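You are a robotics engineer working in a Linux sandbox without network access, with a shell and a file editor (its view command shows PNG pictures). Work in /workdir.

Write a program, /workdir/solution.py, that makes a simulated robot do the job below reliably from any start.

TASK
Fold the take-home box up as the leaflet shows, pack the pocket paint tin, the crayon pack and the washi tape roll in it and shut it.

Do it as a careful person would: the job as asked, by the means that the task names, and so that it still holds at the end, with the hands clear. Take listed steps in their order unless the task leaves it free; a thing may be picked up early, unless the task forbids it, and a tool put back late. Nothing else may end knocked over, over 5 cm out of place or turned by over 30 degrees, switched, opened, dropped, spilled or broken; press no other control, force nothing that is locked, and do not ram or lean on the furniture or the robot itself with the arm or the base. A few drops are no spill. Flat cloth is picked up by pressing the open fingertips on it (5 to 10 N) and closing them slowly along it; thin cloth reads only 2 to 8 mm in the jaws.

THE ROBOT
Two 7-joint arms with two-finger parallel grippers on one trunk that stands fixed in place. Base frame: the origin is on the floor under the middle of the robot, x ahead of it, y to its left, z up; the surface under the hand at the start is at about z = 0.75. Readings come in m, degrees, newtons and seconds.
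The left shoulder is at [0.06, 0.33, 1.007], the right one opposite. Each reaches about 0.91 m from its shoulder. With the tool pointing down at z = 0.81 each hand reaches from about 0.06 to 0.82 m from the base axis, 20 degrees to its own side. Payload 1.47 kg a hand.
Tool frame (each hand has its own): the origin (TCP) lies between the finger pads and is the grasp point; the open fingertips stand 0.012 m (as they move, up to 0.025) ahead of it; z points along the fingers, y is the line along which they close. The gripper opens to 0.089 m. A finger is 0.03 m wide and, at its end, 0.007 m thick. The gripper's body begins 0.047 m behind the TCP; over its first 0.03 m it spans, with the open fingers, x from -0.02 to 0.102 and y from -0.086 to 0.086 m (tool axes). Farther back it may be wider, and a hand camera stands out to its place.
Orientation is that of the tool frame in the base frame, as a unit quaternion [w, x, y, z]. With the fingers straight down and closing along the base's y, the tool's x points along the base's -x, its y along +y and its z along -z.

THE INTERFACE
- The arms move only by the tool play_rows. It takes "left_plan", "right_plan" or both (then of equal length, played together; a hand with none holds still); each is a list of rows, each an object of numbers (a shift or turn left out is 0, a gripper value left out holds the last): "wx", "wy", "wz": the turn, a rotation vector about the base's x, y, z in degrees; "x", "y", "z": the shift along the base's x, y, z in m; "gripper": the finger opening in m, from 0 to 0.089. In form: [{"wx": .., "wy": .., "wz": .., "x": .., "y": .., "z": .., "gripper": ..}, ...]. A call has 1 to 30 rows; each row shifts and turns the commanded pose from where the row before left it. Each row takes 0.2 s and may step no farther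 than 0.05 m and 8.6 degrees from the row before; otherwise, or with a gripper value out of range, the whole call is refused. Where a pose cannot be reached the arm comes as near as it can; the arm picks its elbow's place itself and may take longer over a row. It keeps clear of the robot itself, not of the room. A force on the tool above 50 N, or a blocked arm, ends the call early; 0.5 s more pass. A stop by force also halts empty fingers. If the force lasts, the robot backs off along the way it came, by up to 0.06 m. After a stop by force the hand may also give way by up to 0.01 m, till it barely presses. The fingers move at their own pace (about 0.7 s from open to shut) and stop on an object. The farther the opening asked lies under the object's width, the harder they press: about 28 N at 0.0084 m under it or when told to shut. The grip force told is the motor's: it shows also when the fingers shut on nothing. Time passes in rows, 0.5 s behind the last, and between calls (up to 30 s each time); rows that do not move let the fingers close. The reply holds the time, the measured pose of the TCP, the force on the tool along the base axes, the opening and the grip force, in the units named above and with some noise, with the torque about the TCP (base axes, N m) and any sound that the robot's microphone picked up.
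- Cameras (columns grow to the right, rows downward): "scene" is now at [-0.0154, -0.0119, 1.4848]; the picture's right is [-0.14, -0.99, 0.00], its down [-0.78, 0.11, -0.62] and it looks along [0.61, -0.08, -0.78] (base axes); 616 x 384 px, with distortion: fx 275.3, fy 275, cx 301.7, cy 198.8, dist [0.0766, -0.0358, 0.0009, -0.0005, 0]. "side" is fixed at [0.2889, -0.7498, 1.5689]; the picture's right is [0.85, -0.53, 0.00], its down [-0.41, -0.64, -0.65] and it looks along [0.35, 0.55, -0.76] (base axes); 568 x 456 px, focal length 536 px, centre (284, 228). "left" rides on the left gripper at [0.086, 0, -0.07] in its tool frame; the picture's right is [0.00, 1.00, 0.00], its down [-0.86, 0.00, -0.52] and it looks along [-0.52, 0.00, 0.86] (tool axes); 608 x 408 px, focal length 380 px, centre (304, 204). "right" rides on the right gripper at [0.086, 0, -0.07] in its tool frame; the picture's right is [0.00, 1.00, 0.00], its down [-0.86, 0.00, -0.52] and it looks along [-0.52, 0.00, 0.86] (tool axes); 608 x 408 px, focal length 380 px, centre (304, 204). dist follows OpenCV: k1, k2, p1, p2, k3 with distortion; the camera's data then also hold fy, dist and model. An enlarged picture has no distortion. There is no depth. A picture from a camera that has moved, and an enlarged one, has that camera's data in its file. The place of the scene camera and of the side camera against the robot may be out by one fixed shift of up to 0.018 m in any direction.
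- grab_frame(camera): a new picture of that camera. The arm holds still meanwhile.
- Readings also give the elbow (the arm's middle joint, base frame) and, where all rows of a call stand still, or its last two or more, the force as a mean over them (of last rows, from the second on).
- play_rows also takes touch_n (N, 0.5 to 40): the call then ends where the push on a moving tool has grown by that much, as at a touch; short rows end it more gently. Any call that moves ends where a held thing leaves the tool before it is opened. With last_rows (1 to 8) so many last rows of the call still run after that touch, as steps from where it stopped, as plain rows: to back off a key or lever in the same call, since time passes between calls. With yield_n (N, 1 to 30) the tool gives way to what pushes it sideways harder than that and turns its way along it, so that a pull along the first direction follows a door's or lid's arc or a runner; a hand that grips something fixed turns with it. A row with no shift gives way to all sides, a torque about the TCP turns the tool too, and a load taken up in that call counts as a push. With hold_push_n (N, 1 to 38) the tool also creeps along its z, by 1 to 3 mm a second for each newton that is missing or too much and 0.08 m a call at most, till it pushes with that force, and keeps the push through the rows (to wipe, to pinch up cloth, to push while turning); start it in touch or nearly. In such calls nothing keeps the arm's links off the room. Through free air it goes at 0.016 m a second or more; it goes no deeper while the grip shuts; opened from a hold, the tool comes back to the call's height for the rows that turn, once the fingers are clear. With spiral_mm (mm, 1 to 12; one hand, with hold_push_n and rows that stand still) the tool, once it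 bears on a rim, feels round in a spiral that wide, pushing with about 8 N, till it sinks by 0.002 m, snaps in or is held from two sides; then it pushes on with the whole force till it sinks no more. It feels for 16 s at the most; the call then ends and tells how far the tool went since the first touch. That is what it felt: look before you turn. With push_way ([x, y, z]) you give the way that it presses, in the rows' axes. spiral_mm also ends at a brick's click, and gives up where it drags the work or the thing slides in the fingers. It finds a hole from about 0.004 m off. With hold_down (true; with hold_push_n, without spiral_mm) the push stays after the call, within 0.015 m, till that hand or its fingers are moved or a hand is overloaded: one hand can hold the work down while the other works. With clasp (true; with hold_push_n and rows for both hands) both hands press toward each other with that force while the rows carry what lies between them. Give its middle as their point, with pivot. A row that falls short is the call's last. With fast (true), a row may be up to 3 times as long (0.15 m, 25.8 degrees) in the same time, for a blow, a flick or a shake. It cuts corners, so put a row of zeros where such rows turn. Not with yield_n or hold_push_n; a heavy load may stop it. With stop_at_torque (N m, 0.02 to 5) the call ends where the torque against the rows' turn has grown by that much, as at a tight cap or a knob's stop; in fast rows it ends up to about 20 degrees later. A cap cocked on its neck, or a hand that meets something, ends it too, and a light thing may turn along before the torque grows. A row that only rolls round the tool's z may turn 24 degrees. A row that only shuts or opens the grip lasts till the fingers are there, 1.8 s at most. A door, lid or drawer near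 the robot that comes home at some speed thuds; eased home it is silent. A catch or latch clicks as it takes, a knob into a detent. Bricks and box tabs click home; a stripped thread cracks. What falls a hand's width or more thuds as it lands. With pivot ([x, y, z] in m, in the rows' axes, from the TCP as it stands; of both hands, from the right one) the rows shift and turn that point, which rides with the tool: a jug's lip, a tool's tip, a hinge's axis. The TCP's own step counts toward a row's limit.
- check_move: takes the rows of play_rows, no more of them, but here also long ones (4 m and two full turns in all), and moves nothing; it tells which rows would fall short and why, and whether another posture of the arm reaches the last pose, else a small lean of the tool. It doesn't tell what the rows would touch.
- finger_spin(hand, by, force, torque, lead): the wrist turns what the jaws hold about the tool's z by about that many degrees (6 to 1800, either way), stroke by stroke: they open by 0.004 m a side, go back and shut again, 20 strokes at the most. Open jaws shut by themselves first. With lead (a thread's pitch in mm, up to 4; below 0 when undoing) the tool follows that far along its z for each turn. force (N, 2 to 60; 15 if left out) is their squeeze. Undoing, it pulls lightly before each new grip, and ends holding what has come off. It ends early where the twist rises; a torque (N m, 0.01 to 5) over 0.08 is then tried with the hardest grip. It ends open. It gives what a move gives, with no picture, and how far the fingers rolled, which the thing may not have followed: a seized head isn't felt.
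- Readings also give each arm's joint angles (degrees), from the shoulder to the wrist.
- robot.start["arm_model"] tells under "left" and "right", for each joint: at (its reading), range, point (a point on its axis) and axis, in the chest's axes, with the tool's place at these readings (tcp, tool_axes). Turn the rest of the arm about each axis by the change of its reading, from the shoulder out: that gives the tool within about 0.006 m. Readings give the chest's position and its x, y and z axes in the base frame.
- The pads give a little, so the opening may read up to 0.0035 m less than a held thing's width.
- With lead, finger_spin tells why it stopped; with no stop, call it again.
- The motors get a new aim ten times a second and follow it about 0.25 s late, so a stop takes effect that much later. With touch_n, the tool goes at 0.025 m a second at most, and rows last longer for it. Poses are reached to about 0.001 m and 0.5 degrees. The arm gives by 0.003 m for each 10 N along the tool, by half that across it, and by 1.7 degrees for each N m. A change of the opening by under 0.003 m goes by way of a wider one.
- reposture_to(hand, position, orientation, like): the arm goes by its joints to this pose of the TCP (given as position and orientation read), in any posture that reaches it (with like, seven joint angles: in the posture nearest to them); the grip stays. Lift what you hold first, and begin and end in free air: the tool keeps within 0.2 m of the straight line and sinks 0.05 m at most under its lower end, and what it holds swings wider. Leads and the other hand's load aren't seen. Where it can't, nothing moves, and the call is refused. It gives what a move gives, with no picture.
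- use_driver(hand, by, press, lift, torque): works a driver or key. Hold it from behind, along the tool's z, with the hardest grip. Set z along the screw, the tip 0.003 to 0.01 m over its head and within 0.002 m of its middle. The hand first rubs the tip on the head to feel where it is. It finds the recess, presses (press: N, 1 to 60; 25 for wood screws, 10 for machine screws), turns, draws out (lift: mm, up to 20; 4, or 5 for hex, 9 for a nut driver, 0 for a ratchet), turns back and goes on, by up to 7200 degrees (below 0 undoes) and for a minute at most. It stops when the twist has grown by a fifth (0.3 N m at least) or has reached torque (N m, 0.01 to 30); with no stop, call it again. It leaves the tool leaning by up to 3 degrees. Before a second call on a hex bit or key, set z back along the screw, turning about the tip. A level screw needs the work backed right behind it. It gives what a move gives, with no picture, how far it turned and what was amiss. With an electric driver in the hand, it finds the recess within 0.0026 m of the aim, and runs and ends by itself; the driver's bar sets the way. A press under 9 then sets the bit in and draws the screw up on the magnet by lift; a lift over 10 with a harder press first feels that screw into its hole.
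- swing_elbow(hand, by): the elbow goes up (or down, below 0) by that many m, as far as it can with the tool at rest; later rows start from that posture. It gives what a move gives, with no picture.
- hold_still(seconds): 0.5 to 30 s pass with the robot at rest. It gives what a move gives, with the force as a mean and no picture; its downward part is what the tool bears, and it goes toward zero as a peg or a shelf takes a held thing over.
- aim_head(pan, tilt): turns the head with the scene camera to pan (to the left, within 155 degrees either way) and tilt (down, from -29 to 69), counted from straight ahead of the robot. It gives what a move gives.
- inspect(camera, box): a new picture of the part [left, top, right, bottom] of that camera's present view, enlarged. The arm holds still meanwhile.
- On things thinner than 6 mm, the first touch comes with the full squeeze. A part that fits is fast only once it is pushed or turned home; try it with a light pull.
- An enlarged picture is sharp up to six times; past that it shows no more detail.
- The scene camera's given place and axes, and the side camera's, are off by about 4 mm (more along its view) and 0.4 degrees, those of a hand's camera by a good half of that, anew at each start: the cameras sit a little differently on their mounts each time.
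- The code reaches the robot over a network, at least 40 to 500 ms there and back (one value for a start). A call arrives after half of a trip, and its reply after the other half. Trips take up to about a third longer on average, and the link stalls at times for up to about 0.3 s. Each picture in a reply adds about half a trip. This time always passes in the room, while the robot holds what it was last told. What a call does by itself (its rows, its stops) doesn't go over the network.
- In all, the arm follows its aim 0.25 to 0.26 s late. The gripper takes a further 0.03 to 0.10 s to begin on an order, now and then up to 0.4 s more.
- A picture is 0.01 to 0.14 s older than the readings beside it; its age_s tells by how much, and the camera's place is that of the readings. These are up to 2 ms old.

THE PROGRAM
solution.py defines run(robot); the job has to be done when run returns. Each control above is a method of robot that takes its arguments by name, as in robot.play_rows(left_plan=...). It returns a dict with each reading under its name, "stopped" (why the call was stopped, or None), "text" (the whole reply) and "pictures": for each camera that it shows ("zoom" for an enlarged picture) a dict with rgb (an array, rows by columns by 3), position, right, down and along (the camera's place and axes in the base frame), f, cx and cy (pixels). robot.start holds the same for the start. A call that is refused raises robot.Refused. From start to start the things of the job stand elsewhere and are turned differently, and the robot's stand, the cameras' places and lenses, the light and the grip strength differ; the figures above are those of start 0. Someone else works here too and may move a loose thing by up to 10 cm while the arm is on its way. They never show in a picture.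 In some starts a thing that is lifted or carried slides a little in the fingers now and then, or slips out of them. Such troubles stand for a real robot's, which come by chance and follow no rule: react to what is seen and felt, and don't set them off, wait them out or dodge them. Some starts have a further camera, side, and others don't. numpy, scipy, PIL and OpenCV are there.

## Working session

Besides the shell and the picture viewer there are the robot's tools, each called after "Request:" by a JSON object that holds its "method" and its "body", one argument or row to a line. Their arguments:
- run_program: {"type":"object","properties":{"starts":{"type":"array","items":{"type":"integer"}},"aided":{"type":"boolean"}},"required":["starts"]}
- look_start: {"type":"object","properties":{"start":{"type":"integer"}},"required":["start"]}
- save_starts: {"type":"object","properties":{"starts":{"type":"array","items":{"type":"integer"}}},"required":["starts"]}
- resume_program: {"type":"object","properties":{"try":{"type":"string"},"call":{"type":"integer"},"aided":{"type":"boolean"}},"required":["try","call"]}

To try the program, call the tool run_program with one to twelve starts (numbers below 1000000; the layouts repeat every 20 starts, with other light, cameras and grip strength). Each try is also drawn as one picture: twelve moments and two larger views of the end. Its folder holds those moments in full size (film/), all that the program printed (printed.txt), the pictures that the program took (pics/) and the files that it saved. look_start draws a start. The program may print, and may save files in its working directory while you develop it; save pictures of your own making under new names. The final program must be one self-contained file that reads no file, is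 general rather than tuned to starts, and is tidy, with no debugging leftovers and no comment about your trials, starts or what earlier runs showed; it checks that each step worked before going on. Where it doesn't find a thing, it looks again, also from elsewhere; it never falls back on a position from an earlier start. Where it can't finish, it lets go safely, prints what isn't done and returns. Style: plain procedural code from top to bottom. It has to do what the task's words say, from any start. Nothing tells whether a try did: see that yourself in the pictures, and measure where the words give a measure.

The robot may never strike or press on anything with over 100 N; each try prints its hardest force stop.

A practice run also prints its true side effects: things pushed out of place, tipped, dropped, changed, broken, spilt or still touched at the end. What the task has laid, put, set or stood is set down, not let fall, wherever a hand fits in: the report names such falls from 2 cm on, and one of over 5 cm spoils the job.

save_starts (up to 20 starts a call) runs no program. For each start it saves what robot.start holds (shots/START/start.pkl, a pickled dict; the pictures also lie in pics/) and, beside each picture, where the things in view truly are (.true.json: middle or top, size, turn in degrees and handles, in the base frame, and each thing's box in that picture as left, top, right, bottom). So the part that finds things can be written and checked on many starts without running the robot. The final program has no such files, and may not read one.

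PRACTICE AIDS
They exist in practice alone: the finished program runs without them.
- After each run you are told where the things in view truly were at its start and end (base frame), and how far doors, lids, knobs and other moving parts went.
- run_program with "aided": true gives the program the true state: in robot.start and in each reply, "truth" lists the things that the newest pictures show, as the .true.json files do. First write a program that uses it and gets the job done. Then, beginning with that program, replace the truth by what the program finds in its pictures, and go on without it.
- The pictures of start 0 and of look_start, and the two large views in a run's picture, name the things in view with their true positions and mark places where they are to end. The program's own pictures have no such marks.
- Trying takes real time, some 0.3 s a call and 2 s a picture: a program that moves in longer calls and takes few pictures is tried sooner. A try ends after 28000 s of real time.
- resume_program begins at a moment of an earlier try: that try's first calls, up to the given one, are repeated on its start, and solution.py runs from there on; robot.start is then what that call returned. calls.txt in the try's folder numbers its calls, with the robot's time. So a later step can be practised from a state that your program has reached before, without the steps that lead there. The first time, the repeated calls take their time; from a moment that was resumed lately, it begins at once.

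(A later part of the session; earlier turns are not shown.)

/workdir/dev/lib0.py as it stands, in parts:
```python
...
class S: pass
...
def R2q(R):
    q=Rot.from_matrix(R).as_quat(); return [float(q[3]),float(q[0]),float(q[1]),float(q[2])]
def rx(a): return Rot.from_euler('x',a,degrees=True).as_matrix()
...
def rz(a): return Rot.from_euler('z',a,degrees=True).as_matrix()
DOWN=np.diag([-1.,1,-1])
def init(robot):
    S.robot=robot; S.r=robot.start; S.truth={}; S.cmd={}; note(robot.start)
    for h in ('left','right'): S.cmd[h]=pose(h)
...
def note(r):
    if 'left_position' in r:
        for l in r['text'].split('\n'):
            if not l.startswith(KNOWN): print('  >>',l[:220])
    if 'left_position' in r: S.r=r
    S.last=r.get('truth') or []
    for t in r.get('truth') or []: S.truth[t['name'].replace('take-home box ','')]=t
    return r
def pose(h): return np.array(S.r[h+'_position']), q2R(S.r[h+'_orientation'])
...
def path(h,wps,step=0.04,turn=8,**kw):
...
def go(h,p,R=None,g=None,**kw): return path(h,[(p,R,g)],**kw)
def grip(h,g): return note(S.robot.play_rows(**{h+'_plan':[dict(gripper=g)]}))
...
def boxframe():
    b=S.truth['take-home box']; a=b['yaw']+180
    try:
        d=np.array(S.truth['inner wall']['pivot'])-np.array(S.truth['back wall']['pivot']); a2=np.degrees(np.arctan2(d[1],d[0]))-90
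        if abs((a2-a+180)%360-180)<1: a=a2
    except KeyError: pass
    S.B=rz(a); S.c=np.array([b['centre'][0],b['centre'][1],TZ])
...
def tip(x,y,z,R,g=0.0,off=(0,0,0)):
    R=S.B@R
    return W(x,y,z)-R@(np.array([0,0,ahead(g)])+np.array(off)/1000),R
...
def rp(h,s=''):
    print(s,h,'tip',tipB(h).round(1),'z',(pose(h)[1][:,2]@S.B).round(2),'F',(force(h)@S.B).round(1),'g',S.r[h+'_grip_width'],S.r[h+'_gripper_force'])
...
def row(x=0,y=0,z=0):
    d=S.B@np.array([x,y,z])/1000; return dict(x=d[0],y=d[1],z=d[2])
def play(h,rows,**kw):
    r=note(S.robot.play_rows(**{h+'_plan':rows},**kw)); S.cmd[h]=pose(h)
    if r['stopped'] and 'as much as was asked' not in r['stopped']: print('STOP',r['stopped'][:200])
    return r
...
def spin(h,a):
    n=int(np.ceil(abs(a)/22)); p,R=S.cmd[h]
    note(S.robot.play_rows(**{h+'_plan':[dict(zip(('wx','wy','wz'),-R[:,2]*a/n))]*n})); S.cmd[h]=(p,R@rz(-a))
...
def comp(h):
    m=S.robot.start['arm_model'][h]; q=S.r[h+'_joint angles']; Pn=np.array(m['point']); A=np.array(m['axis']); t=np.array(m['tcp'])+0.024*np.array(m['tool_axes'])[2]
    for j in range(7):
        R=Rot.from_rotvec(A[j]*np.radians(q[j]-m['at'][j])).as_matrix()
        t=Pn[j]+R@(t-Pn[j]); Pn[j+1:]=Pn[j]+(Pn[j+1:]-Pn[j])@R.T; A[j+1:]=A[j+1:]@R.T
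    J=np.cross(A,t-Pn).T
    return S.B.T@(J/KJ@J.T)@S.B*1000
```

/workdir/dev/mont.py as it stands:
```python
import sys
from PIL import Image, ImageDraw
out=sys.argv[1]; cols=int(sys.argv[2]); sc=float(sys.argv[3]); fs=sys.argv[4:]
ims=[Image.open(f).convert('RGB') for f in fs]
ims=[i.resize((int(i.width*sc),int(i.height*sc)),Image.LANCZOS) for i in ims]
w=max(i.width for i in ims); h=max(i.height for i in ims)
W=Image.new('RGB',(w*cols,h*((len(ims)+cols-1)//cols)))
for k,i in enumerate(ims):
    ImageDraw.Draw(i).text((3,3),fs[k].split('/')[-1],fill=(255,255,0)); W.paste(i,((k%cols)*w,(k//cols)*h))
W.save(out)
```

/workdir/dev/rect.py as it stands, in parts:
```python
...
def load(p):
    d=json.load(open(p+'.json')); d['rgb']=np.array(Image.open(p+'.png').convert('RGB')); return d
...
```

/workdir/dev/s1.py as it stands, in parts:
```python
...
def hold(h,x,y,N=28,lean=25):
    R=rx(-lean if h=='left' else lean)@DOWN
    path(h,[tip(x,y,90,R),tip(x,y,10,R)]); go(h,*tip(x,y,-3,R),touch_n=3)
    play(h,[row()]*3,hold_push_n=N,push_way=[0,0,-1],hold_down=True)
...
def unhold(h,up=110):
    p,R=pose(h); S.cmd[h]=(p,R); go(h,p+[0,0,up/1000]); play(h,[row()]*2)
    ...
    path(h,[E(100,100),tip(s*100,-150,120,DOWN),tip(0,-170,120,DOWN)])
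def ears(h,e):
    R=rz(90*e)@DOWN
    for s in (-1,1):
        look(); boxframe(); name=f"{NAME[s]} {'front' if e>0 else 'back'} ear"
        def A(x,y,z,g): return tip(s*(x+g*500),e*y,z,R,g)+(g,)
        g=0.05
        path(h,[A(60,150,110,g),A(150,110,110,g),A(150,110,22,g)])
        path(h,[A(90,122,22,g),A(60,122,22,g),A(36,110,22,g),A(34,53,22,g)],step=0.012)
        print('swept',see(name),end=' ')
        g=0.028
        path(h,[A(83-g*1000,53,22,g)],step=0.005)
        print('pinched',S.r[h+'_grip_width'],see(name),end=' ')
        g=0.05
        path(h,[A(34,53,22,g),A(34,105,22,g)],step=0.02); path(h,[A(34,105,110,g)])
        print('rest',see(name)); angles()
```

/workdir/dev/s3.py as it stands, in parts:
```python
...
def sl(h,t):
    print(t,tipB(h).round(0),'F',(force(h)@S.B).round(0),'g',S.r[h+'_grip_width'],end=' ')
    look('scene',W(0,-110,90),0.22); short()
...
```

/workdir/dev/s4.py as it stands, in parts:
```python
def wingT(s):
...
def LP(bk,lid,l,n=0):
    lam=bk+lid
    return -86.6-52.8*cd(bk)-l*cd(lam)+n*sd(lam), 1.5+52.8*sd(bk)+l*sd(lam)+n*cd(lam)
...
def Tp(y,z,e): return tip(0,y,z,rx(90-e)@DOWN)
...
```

Request:
{"method": "resume_program", "body": {
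  "try": "038_start17",
  "call": 239,
  "aided": true
}}

```text
start 17: the program ran to its end; ended at 448 s after 42 calls; force stops 1, the hardest at 50 N; side effects: kit box roll is still touched; picture: runs/039_start17/film.png
truly, at the start (base frame, m): take-home box middle [0.426, -0.091, 0.751], turned -176.0 degrees; pocket paint tin middle [0.6, 0.184, 0.759], turned 176.0 degrees; take-home box inside top [0.426, -0.093, 0.753], turned -176.0 degrees; crayon pack middle [0.458, 0.234, 0.759], turned 96.0 degrees; washi tape roll middle [0.328, 0.152, 0.759], turned -96.0 degrees; take-home box left side middle [0.534, -0.083, 0.751], turned to -0.0 degrees (shut 90.0, open 0.0); take-home box back wall middle [0.434, -0.204, 0.751], turned to -0.0 degrees (shut 90.0, open 0.0); take-home box front wall middle [0.418, 0.022, 0.751], turned to -0.0 degrees (shut 90.0, open 0.0); take-home box right side middle [0.318, -0.098, 0.751], turned to -0.0 degrees (shut 90.0, open 0.0); take-home box left back ear middle [0.542, -0.196, 0.751], turned to 0.0 degrees (shut 90.0, open 0.0); take-home box left front ear middle [0.526, 0.029, 0.751], turned to -0.0 degrees (shut 90.0, open 0.0); take-home box wall top middle [0.416, 0.052, 0.751], turned to -0.0 degrees (shut 90.0, open 0.0); take-home box right back ear middle [0.326, -0.211, 0.751], turned to 0.0 degrees (shut 90.0, open 0.0); take-home box inner wall middle [0.414, 0.081, 0.751], turned to -0.0 degrees (shut 90.0, open 0.0); take-home box right front ear middle [0.311, 0.014, 0.751], turned to -0.0 degrees (shut 90.0, open 0.0); box leaflet middle [0.721, -0.187, 0.883], turned -88.0 degrees
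truly, at the end (base frame, m): take-home box middle [0.433, -0.082, 0.751], turned -168.0 degrees; pocket paint tin middle [0.6, 0.184, 0.759], turned 176.0 degrees; take-home box inside top [0.434, -0.083, 0.753], turned -168.0 degrees; crayon pack middle [0.458, 0.234, 0.759], turned 96.0 degrees; washi tape roll middle [0.328, 0.152, 0.759], turned -96.0 degrees; take-home box inner wall middle [0.416, -0.004, 0.778], turned to 85.4 degrees (shut 90.0, open 0.0); take-home box wall top middle [0.416, -0.001, 0.804], turned to 93.8 degrees (shut 90.0, open 0.0); take-home box front wall middle [0.415, 0.003, 0.778], turned to 90.5 degrees (shut 90.0, open 0.0); take-home box right side middle [0.354, -0.099, 0.778], turned to 89.7 degrees (shut 90.0, open 0.0); take-home box left side middle [0.513, -0.064, 0.778], turned to 89.7 degrees (shut 90.0, open 0.0); take-home box right back ear middle [0.401, -0.179, 0.778], turned to 80.4 degrees (shut 90.0, open 0.0); take-home box left back ear middle [0.504, -0.157, 0.778], turned to 80.1 degrees (shut 90.0, open 0.0); take-home box back wall middle [0.458, -0.192, 0.751], turned to 0.0 degrees (shut 90.0, open 0.0); take-home box left lid wing middle [0.555, -0.275, 0.797], turned to 89.4 degrees (shut 90.0, open 0.0); take-home box lid middle [0.48, -0.294, 0.776], turned to 17.3 degrees (shut 90.0, open 0.0); take-home box right lid wing middle [0.386, -0.318, 0.777], turned to 1.0 degrees (shut 90.0, open 0.0)
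truly, parts that move: take-home box left side turns from 90 (shut) to 0 (open) degrees: -0 at the start, -0 to 89.8 on the way, 89.7 at the end; take-home box back wall turns from 90 (shut) to 0 (open) degrees: -0 at the start, -0.7 to 15.5 on the way, 0 at the end; take-home box front wall turns from 90 (shut) to 0 (open) degrees: -0 at the start, -0 to 90.5 on the way, 90.5 at the end; take-home box right side turns from 90 (shut) to 0 (open) degrees: -0 at the start, -0 to 89.8 on the way, 89.7 at the end; take-home box left back ear turns from 90 (shut) to 0 (open) degrees: 0 at the start, 0 to 80.1 on the way, 80.1 at the end; take-home box left front ear turns from 90 (shut) to 0 (open) degrees: -0 at the start, -0 to -0 on the way, -0 at the end; take-home box wall top turns from 90 (shut) to 0 (open) degrees: -0 at the start, -0 to 93.8 on the way, 93.8 at the end; take-home box right back ear turns from 90 (shut) to 0 (open) degrees: 0 at the start, 0 to 80.5 on the way, 80.4 at the end
edge -0.3 [-8.4 -0.3  5.5]
lift [-127.3 -257.9   28.7] F [-13.7  -3.4  -0.1]  {'right back ear': 80.4, 'left back ear': 79.9, 'lid': 11.5, 'lid flap': 89.1, 'left lid wing': 89.4, 'right lid wing': 8.4, 'right side': 89.7, 'left side': 89.7, 'inner wall': 85.5, 'wall top': 93.7, 'front wall': 89.5} [0.442, -0.085, 0.751] -168.0 0
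down [ -36. -260.    9.] F [-0.  0. -1.] g 0.0  A=90 B=94 C=86 sF=90 sN=90 ebF=80 ebN=80 lid=1 wF=89 wN=1 fl=89 [0.439, -0.085, 0.751] -167.0 0
rest [-115. -258.   72.] F [-1.  0.  1.] g 0.0  A=90 B=94 C=86 sF=90 sN=90 ebF=80 ebN=80 lid=1 wF=89 wN=1 fl=89 [0.439, -0.085, 0.751] -167.0 0
pulled [  -1. -174.  203.] F [ 1. -1. -1.] g 0.0033  A=90 B=94 C=85 sF=90 sN=90 ebF=80 ebN=80 bk=16 lid=55 wF=89 wN=1 fl=48 [0.434, -0.084, 0.755] -168.0 2
released [  -0. -254.  187.] F [ 0. -0. -0.] g 0.0303  A=90 B=94 C=85 sF=90 sN=90 ebF=80 ebN=80 bk=-1 lid=20 wF=89 wN=1 fl=72 [0.434, -0.085, 0.752] -168.0 0
up [   1. -112.  195.] F [ 0.  1. -0.] g 0.0  A=90 B=94 C=85 sF=90 sN=90 ebF=80 ebN=80 lid=17 wF=89 wN=1 fl=89 [0.433, -0.082, 0.751] -168.0 0
120 [ -1. -20. 181.] F [-0. -1.  0.] g 0.0  A=90 B=94 C=85 sF=90 sN=90 ebF=80 ebN=80 lid=17 wF=89 wN=1 fl=89 [0.433, -0.082, 0.751] -168.0 0
```

```bash
cd /workdir; cat > dev/ik.py <<'EOF'
import pickle, numpy as np
from scipy.spatial.transform import Rotation as Rot
from scipy.optimize import least_squares
def model(start,h):
    return pickle.load(open(f'/workdir/shots/{start}/start.pkl','rb'))['arm_model'][h]
def fk(m,q,chest=np.array([0,0,1.0069])):
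    Pn=np.array(m['point'],float); A=np.array(m['axis'],float); t=np.array(m['tcp'],float); T=np.array(m['tool_axes'],float).T
    for j in range(7):
        R=Rot.from_rotvec(A[j]*np.radians(q[j]-m['at'][j])).as_matrix()
        t=Pn[j]+R@(t-Pn[j]); T=R@T; Pn[j+1:]=Pn[j]+(Pn[j+1:]-Pn[j])@R.T; A[j+1:]=A[j+1:]@R.T
    return t+chest,T,Pn+chest,A
if __name__=='__main__':
    for s in (17,0,3):
        d=pickle.load(open(f'/workdir/shots/{s}/start.pkl','rb'))
        print(s,d['chest position'],d['left_position'],d['left_joint angles'],d['right_joint angles'])
    print(d.keys())
    for h in('left','right'):
        m=model(17,h)
        for k,v in m.items(): print(h,k,np.round(v,3).tolist() if not isinstance(v,str) else v)
EOF
python3 dev/ik.py
python3 - <<'EOF'
import json
for s in range(20):
    T={}
    for c in ('left','right','side','scene'):
        try:
            for t in json.load(open(f'/workdir/shots/{s}/pics/000_{c}.true.json'))['things']: T[t['name']]=t
        except FileNotFoundError: pass
    b=T['take-home box']; print(s,b['centre'][:2],(b['yaw']+360)%360-180,'|',[(T[n]['centre'][:2]) if n in T else None for n in ('pocket paint tin','crayon pack','washi tape roll')],'|',T['box leaflet']['centre'][:2],T['box leaflet']['yaw']+90,[n for n in T if not n.startswith(('take','box l','pocket','crayon','washi'))])
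EOF
```

```text
17 [-0.0001, 0.0002, 1.0071] [0.4005, 0.2321, 1.0373] [81.5, -41.9, -48.0, 127.1, -29.9, 84.7, -135.0] [25.3, -2.4, 5.8, 116.9, 0.3, 65.5, -149.0]
0 [-0.0001, -0.0002, 1.0069] [0.4485, 0.114, 1.0244] [31.9, -6.5, -2.6, 114.6, -0.3, 71.9, -150.6] [78.2, -35.8, -45.8, 124.2, -25.0, 83.2, -138.5]
3 [-0.0, -0.0002, 1.007] [0.385, 0.072, 1.0529] [39.9, -12.5, -1.3, 116.0, -0.3, 76.5, -141.3] [65.8, -33.8, -51.9, 124.3, -26.4, 79.3, -155.6]
dict_keys(['stopped', 'text', 't', 'left_position', 'left_orientation', 'left_contact_force', 'left_wrist_torque', 'left_grip_width', 'left_gripper_force', 'left_joint angles', 'left_elbow', 'right_position', 'right_orientation', 'right_contact_force', 'right_wrist_torque', 'right_grip_width', 'right_gripper_force', 'right_joint angles', 'right_elbow', 'chest position', 'chest axes', 'head pan, tilt', 'pictures', 'arm_model'])
left at [81.46, -41.89, -47.97, 127.08, -29.94, 84.68, -134.99]
left range [[-175.0, 175.0], [-116.0, 118.0], [-175.0, 175.0], [-3.0, 181.0], [-175.0, 175.0], [-95.0, 178.0], [-175.0, 175.0]]
left point [[0.06, 0.33, 0.0], [0.06, 0.33, 0.0], [0.031, 0.524, 0.218], [0.073, 0.503, 0.242], [0.346, 0.286, 0.277], [0.346, 0.286, 0.277], [0.4, 0.232, 0.18]]
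left axis [[0.0, 0.0, -1.0], [0.989, 0.148, 0.0], [0.099, -0.66, -0.744], [0.58, 0.646, -0.496], [-0.705, 0.703, 0.092], [0.706, 0.708, 0.001], [-0.001, -0.0, 1.0]]Traceback (most recent call last):
  File "/workdir/dev/ik.py", line 19, in <module>
    for k,v in m.items(): print(h,k,np.round(v,3).tolist() if not isinstance(v,str) else v)
                                    ~~~~~~~~^^^^^
    return _wrapfunc(a, 'round', decimals=decimals, out=out)
    return _wrapit(obj, method, *args, **kwds)
    result = getattr(arr, method)(*args, **kwds)
numpy._core._exceptions._UFuncOutputCastingError: Cannot cast ufunc 'multiply' output from dtype('float64') to dtype('bool') with casting rule 'same_kind'
Traceback (most recent call last):
  File "<stdin>", line 8, in <module>
KeyError: 'box leaflet'
```

```bash
cd /workdir; cat dev/top.py dev/rect.py; ls pics | head -50; ls runs/039_start17; tail -3 runs/039_start17/comp.jsonl
```

```text
import sys; sys.path.insert(0,'dev')
from rect import *
import pickle,glob
tiles=[]
for s in range(20):
    d=pickle.load(open(f'shots/{s}/start.pkl','rb'))['pictures']['scene']
    k=250
    X,Y=np.meshgrid(np.arange(1.0,0.0,-1/k),np.arange(0.55,-0.85,-1/k),indexing='ij')
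    uv=(proj(d,np.dstack([X,Y,np.full(X.shape,0.75)]))-0.5).astype(np.float32)
    im=cv2.remap(d['rgb'],uv[...,0],uv[...,1],cv2.INTER_LINEAR)
    px=lambda x,y:(int((0.55-y)*k),int((1-x)*k))
    cv2.circle(im,px(0.06,0.33),int(0.72*k),(255,255,0),1); cv2.circle(im,px(0.06,-0.33),int(0.72*k),(0,255,255),1)
    cv2.drawMarker(im,px(0.5,0),(255,0,0),0,8); cv2.putText(im,str(s),(3,20),0,0.7,(255,0,0),2)
    tiles.append(im)
Image.fromarray(np.vstack([np.hstack(tiles[i*4:i*4+4]) for i in range(5)])).save('pics/top.png')
import numpy as np, json, cv2
from PIL import Image, ImageDraw
def load(p):
    d=json.load(open(p+'.json')); d['rgb']=np.array(Image.open(p+'.png').convert('RGB')); return d
def proj(d,P):
    v=P-np.array(d['position']); z=v@np.array(d['along']); x=v@np.array(d['right'])/z; y=v@np.array(d['down'])/z
    if 'dist' in d:
        k1,k2,p1,p2,k3=d['dist']; r=x*x+y*y; s=1+k1*r+k2*r*r+k3*r**3
        x,y=x*s+2*p1*x*y+p2*(r+2*x*x), y*s+p1*(r+2*y*y)+2*p2*x*y
    return np.stack([d['cx']+d['f']*x,d['cy']+d.get('fy',d['f'])*y],-1)
if __name__=='__main__':
    c=np.array([0.506,-0.105]); a=np.radians(8.4); R=np.array([[np.cos(a),-np.sin(a)],[np.sin(a),np.cos(a)]])
    s=4
    for name,(y0,y1) in (('002',(-0.11,0.22)),('005',(-0.37,-0.04))):
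        d=load(f'runs/004_start5/pics/{name}_right')
        Y,X=np.meshgrid(np.arange(y0,y1,0.001/s),np.arange(-0.145,0.145,0.001/s))
        P=np.dstack([np.dstack([X,Y])@R.T+c,np.full(X.shape,0.753)])
        uv=(proj(d,P)-0.5).astype(np.float32)
        im=Image.fromarray(cv2.remap(d['rgb'],uv[...,0],uv[...,1],cv2.INTER_CUBIC)); D=ImageDraw.Draw(im,'RGBA')
        for y in range(int(y0*1000),int(y1*1000),10):
            D.line([((y-y0*1000)*s,0),((y-y0*1000)*s,2000)],fill=(255,0,0,60)); D.text(((y-y0*1000)*s,0),str(y),fill='white')
        for x in range(-140,150,10):
            D.line([(0,(x+145)*s),(2000,(x+145)*s)],fill=(255,0,0,60)); D.text((0,(x+145)*s),str(x),fill='white')
        im.save(f'pics/r{name}.png')
leaf.png
m.png
m2.png
ov0.png
ov1.png
ov2.png
ov3.png
r002.png
r005.png
top.png
calls.txt
comp.jsonl
film
film.png
pics
printed.txt
solution.py
{"h": "right", "q": [-86.6, 116.6, 100.5, 101.6, -58.7, 99.9, -169.8], "cp": [0.4996302253830126, -0.3711277496602984, 0.7982680103481284], "cR": [[-0.9751915913528849, -0.12696831874800413, -0.18132955133935957], [-0.22136250846660602, 0.5593469177276933, 0.7988301856301507], [0.0, 0.819152044288992, -0.5735764363510462]], "p": [0.5055, -0.3872, 0.808], "R": [[-0.979577987721208, -0.12024341711415404, -0.16114740647240072], [-0.2009800247254862, 0.5623329105814888, 0.8021151584020183], [-0.0058305774510362535, 0.8181217625253978, -0.5750154659215042]], "F": [5.0, -16.1, 5.8], "T": [0.15, 0.0, -0.03]}
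{"h": "right", "q": [-75.0, 84.2, 109.6, 124.2, -49.7, 82.1, -140.0], "cp": [0.4618461452709029, -0.20467355889613947, 0.9631242212110461], "cR": [[-0.9751915913528849, -0.188337681413364, -0.11631972280944632], [-0.22136250846660602, 0.8297038397399539, 0.5124355356199927], [0.0, 0.5254716510722679, -0.8508111094240514]], "p": [0.4627, -0.2036, 0.9658], "R": [[-0.9745447487789602, -0.19283323228867158, -0.11435854647754308], [-0.22416708185017778, 0.8303630204550412, 0.5101434834196715], [-0.003413508770876733, 0.5227930745389463, -0.8524527841305858]], "F": [0.2, 1.1, -0.4], "T": [-0.03, -0.02, -0.02]}
{"h": "right", "q": [-65.5, 80.7, 107.0, 128.4, -53.8, 73.5, -129.0], "cp": [0.4411222644480971, -0.11337646229837367, 0.9485196667961747], "cR": [[-0.9751915913528849, -0.1917055557775287, -0.110681254233303], [-0.22136250846660602, 0.8445406916685715, 0.4875957956764424], [0.0, 0.5, -0.8660254037844389]], "p": [0.4399, -0.1139, 0.9519], "R": [[-0.974773592492493, -0.19550565843724305, -0.10767534953878284], [-0.2231606828134346, 0.8451266621721916, 0.4857573823751232], [-0.003969008128064527, 0.49753237322279853, -0.867436328827522]], "F": [0.0, -1.0, 0.4], "T": [-0.03, 0.01, 0.03]}
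```

```bash
cd /workdir; python3 - <<'EOF'
import json
for r in ('024_start17','038_start17','039_start17'):
  print(r)
  L=[json.loads(l) for l in open(f'runs/{r}/comp.jsonl')]
  for h in ('left','right'):
    M=[d for d in L if d['h']==h]
    for d in M[::max(1,len(M)//7)]: print(h,d['q'],d['p'])
import pickle
m=pickle.load(open('shots/17/start.pkl','rb'))['arm_model']
print(m['left'].keys(), m['right']['range'], m['left']['tcp'],m['left']['tool_axes'])
print(pickle.load(open('shots/17/start.pkl','rb'))['text'])
for s in range(20):
    T={}
    for c in ('left','right','side','scene'):
        try:
            for t in json.load(open(f'/workdir/shots/{s}/pics/000_{c}.true.json'))['things']: T[t['name']]=t
        except FileNotFoundError: pass
    b=T['take-home box']; l=T.get('box leaflet'); print(s,b['centre'][:2],(b['yaw']+360)%360-180,'|',[(T[n]['centre'][:2]) if n in T else None for n in ('pocket paint tin','crayon pack','washi tape roll')],'|',l and (l['centre'][:2],l['yaw']+90),[n for n in T if not n.startswith(('take','box l','pocket','crayon','washi'))])
EOF
```

```text
024_start17
left [108.3, 7.2, -70.2, 120.7, 8.1, 57.6, -142.2] [0.419, 0.0299, 0.9261]
left [22.8, 20.8, 21.1, 131.7, 42.1, 14.5, -174.2] [0.4228, -0.0325, 0.7819]
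left [12.8, 6.4, 27.9, 132.6, 33.2, 27.9, -163.5] [0.4219, -0.0247, 0.875]
left [11.3, -5.4, 23.8, 131.4, 2.7, 54.1, -135.3] [0.4038, 0.0849, 0.9146]
left [15.9, 5.1, 44.7, 145.4, -6.9, 31.5, -13.4] [0.246, -0.0101, 0.7952]
left [15.3, 22.5, 35.7, 123.9, -20.6, 39.7, -14.6] [0.3694, -0.0439, 0.7959]
left [8.4, 14.6, 37.9, 134.2, -15.5, 35.2, -21.5] [0.3615, 0.0078, 0.7968]
left [4.9, 1.2, 42.2, 130.2, -1.1, 48.8, -31.9] [0.3614, 0.0066, 0.8854]
left [6.3, 39.9, 25.8, 94.2, -21.1, 50.9, -39.9] [0.5924, 0.0531, 0.7939]
left [12.6, 33.0, 30.0, 106.9, -22.1, 46.1, -26.0] [0.4872, -0.0239, 0.7945]
left [6.3, 26.9, 30.8, 116.8, -20.1, 41.4, -30.5] [0.4791, 0.0274, 0.7934]
left [2.9, 16.9, 35.3, 113.7, -11.9, 53.0, -35.8] [0.4775, 0.0278, 0.883]
right [16.6, -12.9, -6.0, 138.0, -1.3, 54.9, -172.5] [0.4401, -0.2594, 0.9235]
right [31.7, -4.5, 16.5, 150.7, 5.3, 36.0, -140.1] [0.2911, -0.0668, 0.8114]
right [27.4, -17.1, 9.1, 155.9, 5.6, 42.6, -151.8] [0.3139, -0.1399, 0.8461]
right [27.0, 39.0, 4.3, 93.7, -4.7, 45.8, -157.5] [0.5886, -0.0204, 0.7835]
right [27.6, 37.1, 3.5, 94.2, -3.8, 47.0, -158.0] [0.5864, -0.0215, 0.7976]
right [21.7, 13.7, 5.0, 127.9, -2.9, 36.5, -162.1] [0.4874, -0.1166, 0.8152]
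right [-103.7, -2.1, 133.3, 148.6, 2.4, 29.8, -72.7] [0.3873, -0.1479, 0.794]
right [-112.1, -28.5, 134.5, 120.0, 29.8, 43.0, -97.4] [0.5166, -0.1249, 0.7967]
right [-53.2, 36.8, 67.3, 139.0, -19.3, 26.8, -163.6] [0.4498, -0.1331, 0.7832]
038_start17
left [175.5, -73.7, -92.0, 91.6, -77.8, 63.1, -80.7] [0.4639, -0.2084, 0.9024]
left [175.3, -86.9, -97.2, 93.1, -92.4, 58.0, -78.5] [0.4661, -0.2066, 0.7841]
right [-93.9, 43.7, 96.0, 120.4, -46.0, 72.2, -169.6] [0.5077, -0.4262, 0.9234]
right [-105.3, 42.3, 102.4, 155.5, -55.0, 54.0, -148.3] [0.3652, -0.3167, 0.8061]
right [-82.5, 42.9, 79.6, 137.5, -57.7, 53.4, -152.8] [0.4571, -0.3489, 0.7842]
right [-44.0, 56.9, 63.1, 101.2, -59.4, 59.8, -151.2] [0.6287, -0.2649, 0.7748]
right [-44.5, 54.8, 64.3, 101.1, -56.9, 61.0, -152.2] [0.6287, -0.264, 0.7946]
right [-56.6, 48.3, 71.1, 106.3, -51.8, 63.6, -158.5] [0.6078, -0.3178, 0.8459]
right [-71.8, 30.8, 57.4, 129.6, -44.7, 40.9, -79.8] [0.5003, -0.4448, 0.7749]
right [-93.1, 87.6, 85.3, 110.1, -59.1, 81.0, -174.9] [0.5016, -0.4607, 0.775]
039_start17
left [172.8, -84.5, -86.6, 96.6, -90.5, 66.2, -77.2] [0.4577, -0.2048, 0.8774]
left [140.5, -88.1, -80.2, 124.7, -85.1, 66.9, -85.4] [0.4419, -0.0446, 0.9016]
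left [140.0, -92.1, -94.4, 129.1, -101.3, 59.2, -76.1] [0.4229, -0.0478, 0.7952]
right [-91.1, 64.6, 103.4, 119.5, -61.4, 88.4, -157.1] [0.4996, -0.4322, 0.9239]
right [-109.6, 71.1, 93.5, 157.4, -77.8, 75.7, -141.7] [0.3426, -0.3629, 0.7752]
right [-106.0, 70.4, 92.8, 154.9, -77.0, 76.0, -140.7] [0.3521, -0.3603, 0.7751]
right [-110.7, 71.7, 97.8, 157.6, -74.3, 77.8, -142.0] [0.3405, -0.3607, 0.7929]
right [-88.6, 68.7, 92.7, 137.2, -71.8, 78.1, -141.3] [0.4453, -0.3491, 0.8078]
right [-105.1, 71.2, 106.0, 149.8, -65.6, 83.1, -142.7] [0.3726, -0.3578, 0.8461]
right [-83.6, 71.6, 89.1, 127.3, -75.8, 78.1, -150.7] [0.5025, -0.378, 0.8016]
right [-59.3, 41.2, 105.4, 119.9, -60.0, 100.1, -130.4] [0.4687, -0.2405, 0.9745]
right [-77.9, 56.0, 110.0, 122.9, -62.6, 94.6, -142.8] [0.4885, -0.324, 0.9609]
right [-75.0, 84.2, 109.6, 124.2, -49.7, 82.1, -140.0] [0.4627, -0.2036, 0.9658]
dict_keys(['at', 'range', 'point', 'axis', 'slides', 'tcp', 'tool_axes']) [[-175.0, 175.0], [-116.0, 118.0], [-175.0, 175.0], [-3.0, 181.0], [-175.0, 175.0], [-95.0, 178.0], [-175.0, 175.0]] [0.4006, 0.2319, 0.0302] [[-1.0, -0.0011, -0.0013], [-0.0011, 1.0, 0.0003], [0.0013, 0.0003, -1.0]]
t: 0.0
left_position: [0.4005, 0.2321, 1.0373]
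left_orientation: [0.001, -0.001, 1.0, 0.0]
left_contact_force: [0.7, 0.5, 0.6]
left_wrist_torque: [0.02, -0.01, -0.01]
left_grip_width: 0.0886
left_gripper_force: 0.0
left_joint angles: [81.5, -41.9, -48.0, 127.1, -29.9, 84.7, -135.0]
left_elbow: [0.0757, 0.5007, 1.2514]
right_position: [0.4534, -0.0916, 0.9834]
right_orientation: [0.0, 0.0, 1.0, 0.0]
right_contact_force: [-0.2, -0.1, 0.1]
right_wrist_torque: [0.01, -0.03, -0.02]
right_grip_width: 0.0887
right_gripper_force: 0.2
right_joint angles: [25.3, -2.4, 5.8, 116.9, 0.3, 65.5, -149.0]
right_elbow: [0.0939, -0.311, 1.3003]
chest position: [-0.0001, 0.0002, 1.0071]
chest axes: [[1.0, 0.0004, 0.0], [-0.0004, 1.0, 0.0], [0.0, 0.0, 1.0]]
head pan, tilt: [13.9, 57.9]
0 [0.626, -0.22] 1.0 | [[0.51, 0.098], [0.786, 0.158], [0.634, 0.047]] | None []
1 [0.473, -0.179] -39.0 | [[0.453, 0.156], [0.603, 0.113], [0.384, 0.069]] | None []
2 [0.533, -0.229] 16.0 | [[0.55, 0.133], [0.7, -0.055], [0.468, 0.024]] | None []
3 [0.555, -0.304] 1.0 | [[0.383, 0.116], [0.497, 0.159], [0.548, -0.05]] | None []
4 [0.51, -0.161] 19.0 | [[0.434, 0.136], [0.727, 0.046], [0.593, 0.108]] | None []
5 [0.506, -0.105] 8.0 | [[0.598, 0.121], [0.393, 0.154], [0.354, 0.072]] | None []
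6 [0.329, -0.009] -3.0 | [[0.358, 0.286], [0.534, 0.259], [0.545, 0.153]] | None []
7 [0.469, -0.135] -16.0 | [[0.474, 0.206], [0.673, 0.22], [0.373, 0.112]] | None []
8 [0.521, -0.175] -5.0 | [[0.538, 0.287], [0.581, 0.148], [0.493, 0.088]] | None []
9 [0.473, -0.188] -8.0 | [[0.507, 0.24], [0.544, 0.082], [0.415, 0.09]] | None []
10 [0.516, -0.171] -25.0 | [[0.467, 0.125], [0.692, 0.108], [0.629, 0.201]] | None []
11 [0.43, -0.298] 11.0 | [[0.39, 0.173], [0.566, -0.051], [0.297, -0.018]] | None []
12 [0.452, -0.082] 14.0 | [[0.487, 0.203], [0.686, 0.113], [0.363, 0.16]] | None []
13 [0.565, -0.163] 10.0 | [[0.445, 0.148], [0.614, 0.158], [0.561, 0.303]] | None []
14 [0.447, -0.215] -16.0 | [[0.424, 0.073], [0.539, 0.148], [0.32, 0.08]] | None []
15 [0.534, -0.188] 4.0 | [[0.459, 0.109], [0.596, 0.254], [0.615, 0.07]] | None []
16 [0.397, -0.087] -22.0 | [[0.412, 0.322], [0.562, 0.312], [0.351, 0.167]] | ([0.721, -0.158], -2.0) []
17 [0.426, -0.091] 4.0 | [[0.6, 0.184], [0.458, 0.234], [0.328, 0.152]] | ([0.721, -0.187], 2.0) []
18 [0.437, -0.002] 1.0 | [[0.483, 0.27], [0.258, 0.113], [0.317, 0.206]] | None []
19 [0.582, -0.269] -15.0 | [[0.568, 0.116], [0.687, 0.01], [0.515, 0.012]] | None []
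```

View /workdir/pics/top.png

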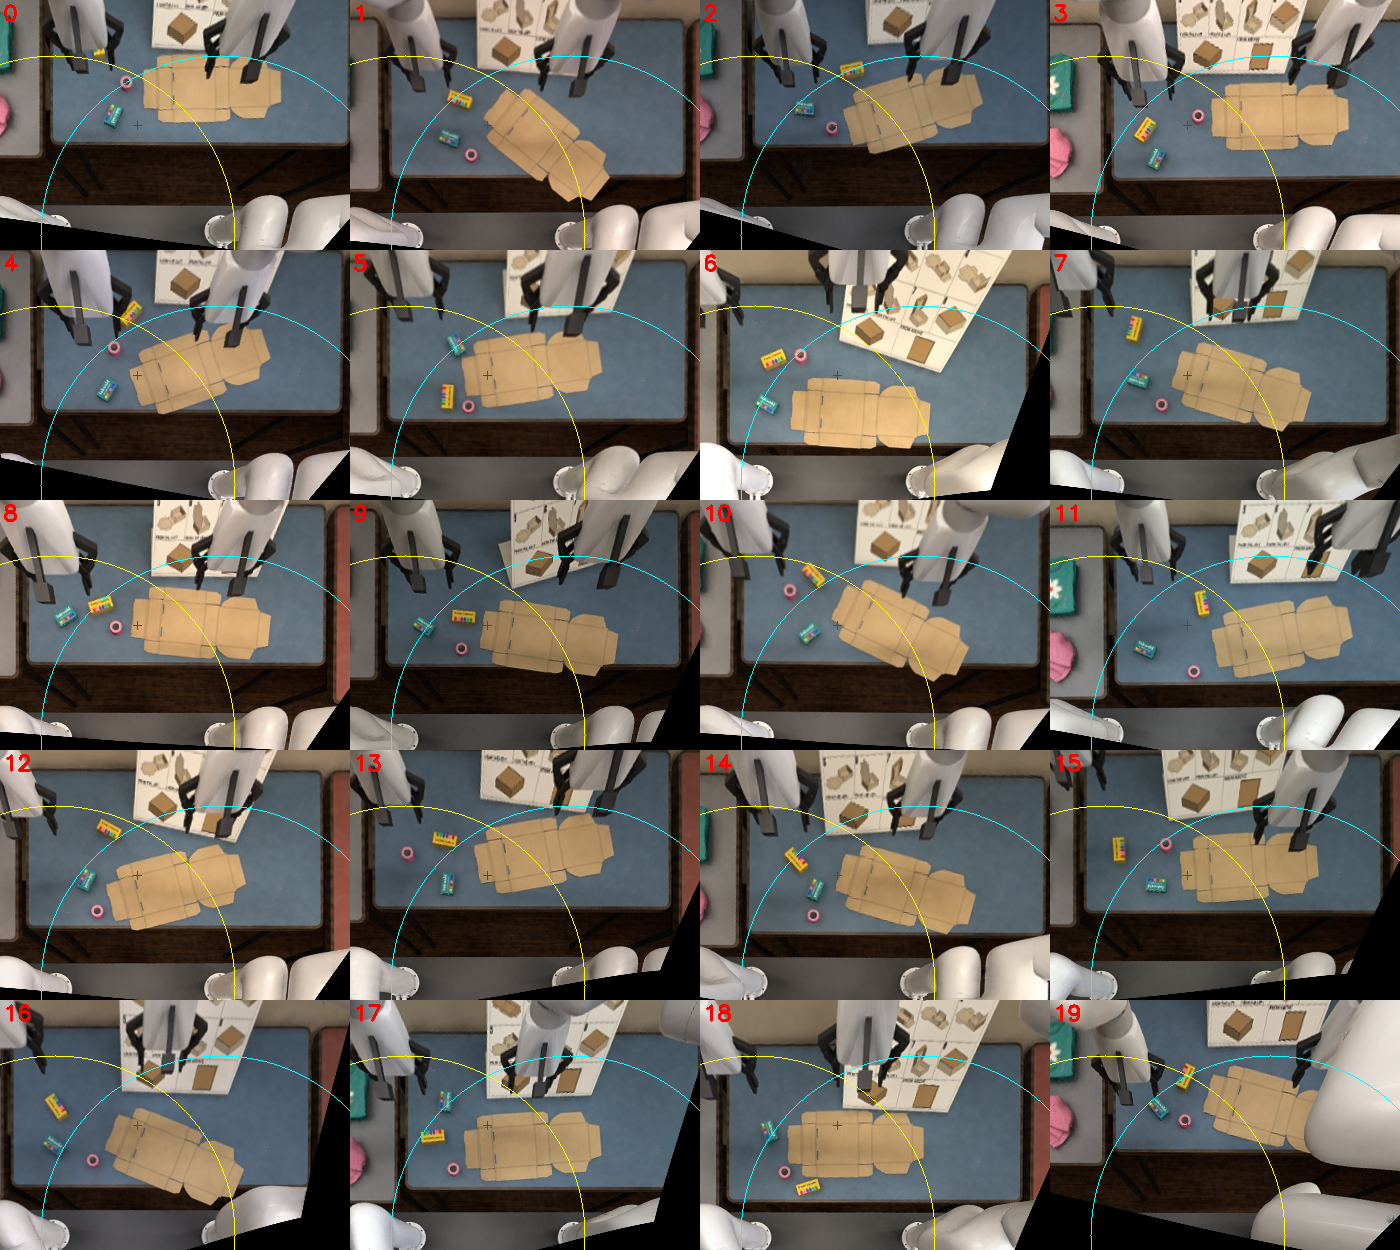

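```bash
cd /workdir; cat >> dev/s4.py <<'EOF'
def repost(h,p,R):
    sy=0.33 if h=='left' else -0.33
    w=p-R[:,2]*0.247; az=np.degrees(np.arctan2(w[1]-sy,w[0]-0.06))
    yaw=np.degrees(np.arctan2(-R[1,0],-R[0,0]))
    if h=='left': j1=-az; j7=-180+j1+(yaw+60)%360-60
    else: j1=az; j7=-180+j1-((yaw-60)%360-300)
    try:
        note(S.robot.reposture_to(hand=h,position=[float(x) for x in p],orientation=R2q(R),like=[j1,10,0,120,0,50,float(np.clip(j7,-174,174))]))
    except S.robot.Refused as e: print('refused',e)
    S.cmd[h]=pose(h); print('repost',h,S.r[h+'_joint angles'],'like',round(j1),round(j7))
def wingpull():
    h='right'; R0=rz(-90)@DOWN
    def P(a,g):
        y,z=LP(a,0,80+a/30,22); return tip(-77,y,z,rx(-a*0.42)@R0,g)+(g,)
    y,z=LP(0,0,80,22)
    path(h,[tip(-77,y,130,R0,0.03)+(0.03,),P(0,0.03)]); path(h,[P(0,0.0)]); grip(h,0); rp(h)
    path(h,[P(a,0.0)[:2] for a in (5,10,20,30,40,50,60,70)],step=0.012); sl(h,'pulled')
    path(h,[P(a,0.0)[:2] for a in (60,50,38)],step=0.015)
    grip(h,0.03); p,R=S.cmd[h]; path(h,[(p+[0,0,0.1],R)]); sl(h,'released')
def pushup():
    h='right'
    bk,lid=S.truth['back wall']['now'],S.truth['lid']['now']
    path(h,[Tp(-300,280,80)+(0.0,),Tp(-380,150,50),Tp(*LP(bk,lid,200,-30),35),Tp(*LP(bk,lid,135,-20),35)])
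    path(h,[Tp(*LP(a,lid,135,-4),max(35,a-25)) for a in np.linspace(bk,90,8)],step=0.02); sl(h,'up')
    path(h,[Tp(*LP(90,a,135,-4),60) for a in np.linspace(lid,30,3)],step=0.02); sl(h,'120')
EOF
cat > dev/t.py <<'EOF'
def run(robot):
    init(robot); note(robot.grab_frame(camera='scene')); boxframe()
    path('right',[tip(0,-300,200,DOWN)])
    unhold('left',130)
    R=rx(-25)@DOWN
    repost('left',*tip(0,30,180,R)); repost('right',*tip(0,-380,180,DOWN))
    path('left',[tip(0,-175,150,R)])
    hold('left',0,-175,30)
    wingT(-1)
    unhold('left',130)
    R=rx(-30)@DOWN
    path('left',[tip(0,30,130,R)]); boxframe()
    hold('left',0,25,24,30)
    wingpull(); pushup()
EOF
cat dev/lib0.py dev/s1.py dev/s2.py dev/s3.py dev/s4.py dev/t.py > solution.py; tail -1 runs/039_start17/calls.txt
```

```text
281 447.4 s inspect
```

Request:
{"method": "resume_program", "body": {
  "try": "039_start17",
  "call": 281,
  "aided": true
}}

```text
start 17: the program ran to its end; ended at 535 s after 50 calls; force stops 0; side effects: kit box lid is still touched; kit box roll is still touched; picture: runs/040_start17/film.png
truly, at the start (base frame, m): take-home box middle [0.426, -0.091, 0.751], turned -176.0 degrees; pocket paint tin middle [0.6, 0.184, 0.759], turned 176.0 degrees; take-home box inside top [0.426, -0.093, 0.753], turned -176.0 degrees; crayon pack middle [0.458, 0.234, 0.759], turned 96.0 degrees; washi tape roll middle [0.328, 0.152, 0.759], turned -96.0 degrees; take-home box left side middle [0.534, -0.083, 0.751], turned to -0.0 degrees (shut 90.0, open 0.0); take-home box back wall middle [0.434, -0.204, 0.751], turned to -0.0 degrees (shut 90.0, open 0.0); take-home box front wall middle [0.418, 0.022, 0.751], turned to -0.0 degrees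 (shut 90.0, open 0.0); take-home box right side middle [0.318, -0.098, 0.751], turned to -0.0 degrees (shut 90.0, open 0.0); take-home box left back ear middle [0.542, -0.196, 0.751], turned to 0.0 degrees (shut 90.0, open 0.0); take-home box left front ear middle [0.526, 0.029, 0.751], turned to -0.0 degrees (shut 90.0, open 0.0); take-home box wall top middle [0.416, 0.052, 0.751], turned to -0.0 degrees (shut 90.0, open 0.0); take-home box right back ear middle [0.326, -0.211, 0.751], turned to 0.0 degrees (shut 90.0, open 0.0); take-home box inner wall middle [0.414, 0.081, 0.751], turned to -0.0 degrees (shut 90.0, open 0.0); take-home box right front ear middle [0.311, 0.014, 0.751], turned to -0.0 degrees (shut 90.0, open 0.0); box leaflet middle [0.721, -0.187, 0.883], turned -88.0 degrees
truly, at the end (base frame, m): take-home box middle [0.427, -0.091, 0.771], turned -165.0 degrees; pocket paint tin middle [0.6, 0.184, 0.759], turned 176.0 degrees; take-home box inside top [0.428, -0.092, 0.773], turned -165.0 degrees; crayon pack middle [0.458, 0.234, 0.759], turned 96.0 degrees; washi tape roll middle [0.328, 0.152, 0.759], turned -96.0 degrees; take-home box inner wall middle [0.406, -0.011, 0.779], turned to 86.4 degrees (shut 90.0, open 0.0); take-home box front wall middle [0.404, -0.004, 0.777], turned to 90.3 degrees (shut 90.0, open 0.0); take-home box wall top middle [0.403, -0.002, 0.804], turned to 92.8 degrees (shut 90.0, open 0.0); take-home box lid flap middle [0.421, -0.067, 0.922], turned to 88.4 degrees (shut 90.0, open 0.0); take-home box lid middle [0.441, -0.141, 0.887], turned to 85.3 degrees (shut 90.0, open 0.0); take-home box left side middle [0.505, -0.064, 0.797], turned to 89.6 degrees (shut 90.0, open 0.0); take-home box right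 side middle [0.347, -0.107, 0.797], turned to 89.6 degrees (shut 90.0, open 0.0); take-home box right lid wing middle [0.368, -0.145, 0.873], turned to 104.4 degrees (shut 90.0, open 0.0); take-home box left lid wing middle [0.507, -0.108, 0.873], turned to 104.2 degrees (shut 90.0, open 0.0); take-home box left back ear middle [0.505, -0.122, 0.81], turned to 149.1 degrees (shut 90.0, open 0.0); take-home box right back ear middle [0.377, -0.157, 0.81], turned to 148.8 degrees (shut 90.0, open 0.0)
truly, parts that move: take-home box left side turns from 90 (shut) to 0 (open) degrees: -0 at the start, -0 to 89.7 on the way, 89.6 at the end; take-home box back wall turns from 90 (shut) to 0 (open) degrees: -0 at the start, -0.9 to 41.6 on the way, 41.6 at the end; take-home box front wall turns from 90 (shut) to 0 (open) degrees: -0 at the start, -0 to 90.5 on the way, 90.3 at the end; take-home box right side turns from 90 (shut) to 0 (open) degrees: -0 at the start, -0 to 89.8 on the way, 89.6 at the end; take-home box left back ear turns from 90 (shut) to 0 (open) degrees: 0 at the start, 0 to 149.1 on the way, 149.1 at the end; take-home box left front ear turns from 90 (shut) to 0 (open) degrees: -0 at the start, -0 to -0 on the way, -0 at the end; take-home box wall top turns from 90 (shut) to 0 (open) degrees: -0 at the start, -0 to 93.8 on the way, 92.8 at the end; take-home box right back ear turns from 90 (shut) to 0 (open) degrees: 0 at the start, 0 to 148.8 on the way, 148.8 at the end
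repost left [58.7, -1.2, -16.7, 128.2, 24.6, 34.6, -143.6] like 38 -129
repost right [-88.6, 64.9, 105.1, 112.5, -61.0, 93.3, -164.5] like -15 -208
edge -0.6 [-5.5 -1.3  5.8]
lift [-123.  -259.2   31.7] F [-10.1  -4.4   3.2]  {'inner wall': 85.5, 'wall top': 93.8, 'front wall': 89.5, 'right side': 89.7, 'left side': 89.7, 'right back ear': 80.3, 'left back ear': 80.1, 'back wall': -0.9, 'left lid wing': 89.4, 'lid': 0.7, 'right lid wing': 44.4, 'lid flap': 89.1} [0.434, -0.084, 0.752] -167.0 0
down [ -35. -261.   13.] F [2. 1. 4.] g 0.0  A=90 B=94 C=86 sF=90 sN=90 ebF=80 ebN=80 bk=-1 lid=1 wF=89 wN=168 fl=89 [0.429, -0.082, 0.752] -164.0 0
rest [-114. -260.   73.] F [-1.  1.  0.] g 0.0  A=90 B=94 C=86 sF=90 sN=90 ebF=80 ebN=80 bk=-1 lid=1 wF=89 wN=90 fl=89 [0.429, -0.082, 0.752] -164.0 0
 right tip [ -76.8 -220.2   24.2] z [ 0. -0. -1.] F [ 0.6  0.4 -0.9] g 0.0033 19.3
pulled [ -79. -118.  136.] F [ -1. -10.  -2.] g 0.003  A=90 B=93 C=86 sF=90 sN=90 ebF=81 ebN=81 bk=20 lid=60 wF=89 wN=89 fl=89 [0.423, -0.086, 0.768] -166.0 11
released [ -77. -181.  201.] F [-1.  0.  0.] g 0.0299  A=90 B=93 C=86 sF=90 sN=90 ebF=80 ebN=81 bk=2 lid=17 wF=89 wN=89 fl=88 [0.426, -0.091, 0.761] -165.0 7
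up [  0. -52. 186.] F [-2. -2.  3.] g 0.0  A=90 B=93 C=86 sF=90 sN=90 ebF=134 ebN=134 bk=31 lid=85 wF=97 wN=97 fl=88 [0.427, -0.091, 0.77] -165.0 13
120 [  0. -24. 174.] F [-0. -1.  2.] g 0.0  A=90 B=93 C=86 sF=90 sN=90 ebF=149 ebN=149 bk=42 lid=85 wF=104 wN=104 fl=88 [0.427, -0.091, 0.771] -165.0 13
```

```bash
cd /workdir; ls runs/040_start17/pics | tail -12; python3 dev/mont.py pics/m.png 2 1.0 $(ls runs/040_start17/pics/*zoom.png | tail -4); tail -52 runs/040_start17/calls.txt | tr '\n' ';'
```

```text
359_zoom.json
359_zoom.png
361_zoom.json
361_zoom.png
374_zoom.json
374_zoom.png
378_zoom.json
378_zoom.png
381_zoom.json
381_zoom.png
383_zoom.json
383_zoom.png
280 447.1 s play_rows;281 447.4 s inspect;282 447.9 s grab_frame;283 451.0 s play_rows;284 452.6 s play_rows;285 453.8 s play_rows;286 457.1 s reposture_to;287 458.5 s reposture_to;288 460.5 s play_rows;289 462.1 s play_rows;290 463.5 s play_rows;291 464.9 s play_rows;292 466.7 s play_rows;293 468.5 s play_rows;294 470.3 s play_rows;295 470.6 s grab_frame;296 471.1 s inspect;297 474.4 s play_rows;298 475.8 s play_rows;299 477.4 s play_rows;300 478.6 s play_rows;301 480.8 s play_rows;302 481.1 s inspect;303 482.6 s play_rows;304 483.9 s play_rows;305 488.1 s play_rows;306 490.1 s play_rows;307 490.4 s grab_frame;308 490.8 s inspect;309 493.6 s play_rows;310 493.9 s inspect;311 496.8 s play_rows;312 498.6 s play_rows;313 499.8 s play_rows;314 501.6 s play_rows;315 503.4 s play_rows;316 504.6 s play_rows;317 506.0 s play_rows;318 509.6 s play_rows;319 511.0 s play_rows;320 512.0 s play_rows;321 516.8 s play_rows;322 517.1 s inspect;323 519.3 s play_rows;324 520.5 s play_rows;325 522.0 s play_rows;326 522.3 s inspect;327 527.9 s play_rows;328 533.0 s play_rows;329 533.4 s inspect;330 534.9 s play_rows;331 535.2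 s inspect;
```

View /workdir/pics/m.png

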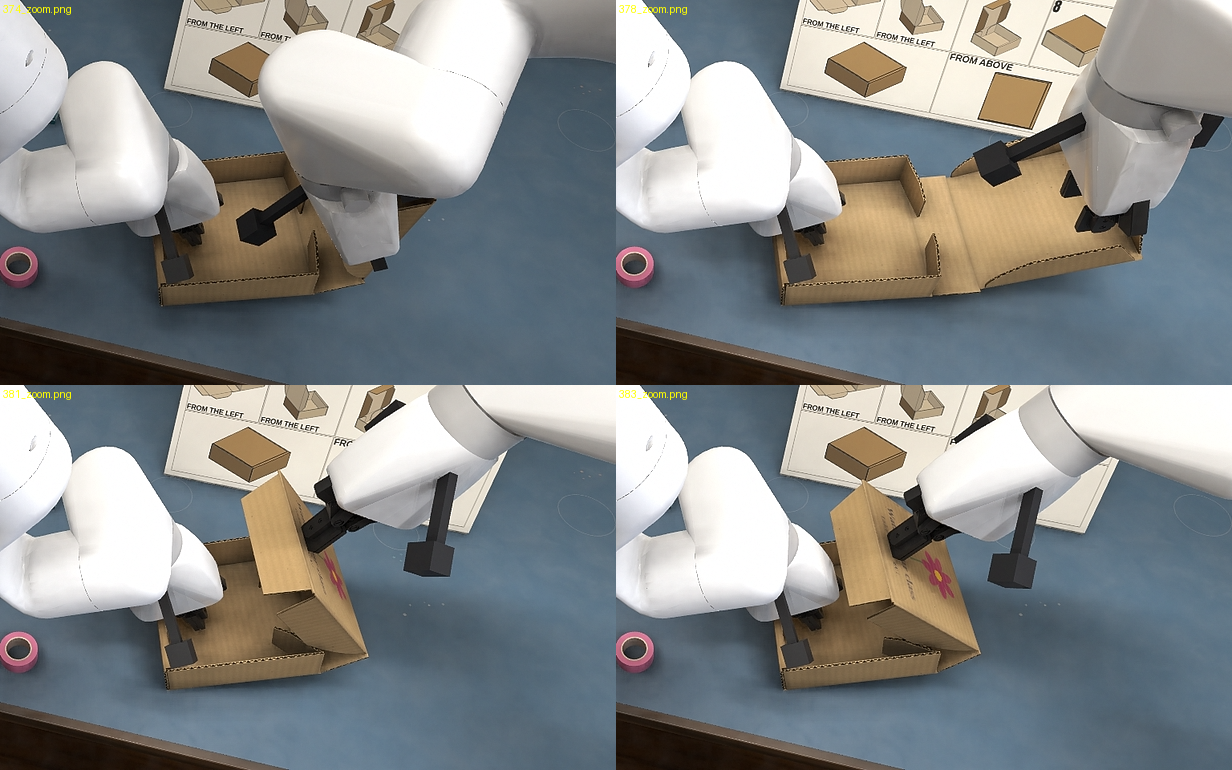

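```bash
cd /workdir; sed -i 's/def ears(h,e):/def ears(h,e,gp=0.028):/; s/        g=0.028$/        g=gp/' dev/s1.py; cat >> dev/s4.py <<'EOF'
def hold3(x,y,N=24,lean=20):
    h='left'; R=rx(-lean)@rz(270)@DOWN
    path(h,[tip(x,y,130,R)+(0.0,),tip(x,y,12,R)]); go(h,*tip(x,y,-3,R),touch_n=3)
    play(h,[row()]*3,hold_push_n=N,push_way=[0,0,-1],hold_down=True); rp(h,'hold')
EOF
cat > dev/t.py <<'EOF'
def run(robot):
    init(robot); note(robot.grab_frame(camera='scene')); boxframe()
    path('left',[tip(0,30,150,DOWN)]); spin('left',270)
    hold3(0,35)
    path('right',[tip(0,-250,150,DOWN)]); spin('right',-90)
    ears('right',-1,0.016); boxframe()
    wingpull(); pushup()
EOF
cat dev/lib0.py dev/s1.py dev/s2.py dev/s3.py dev/s4.py dev/t.py > solution.py
```

```text
(no output)
```

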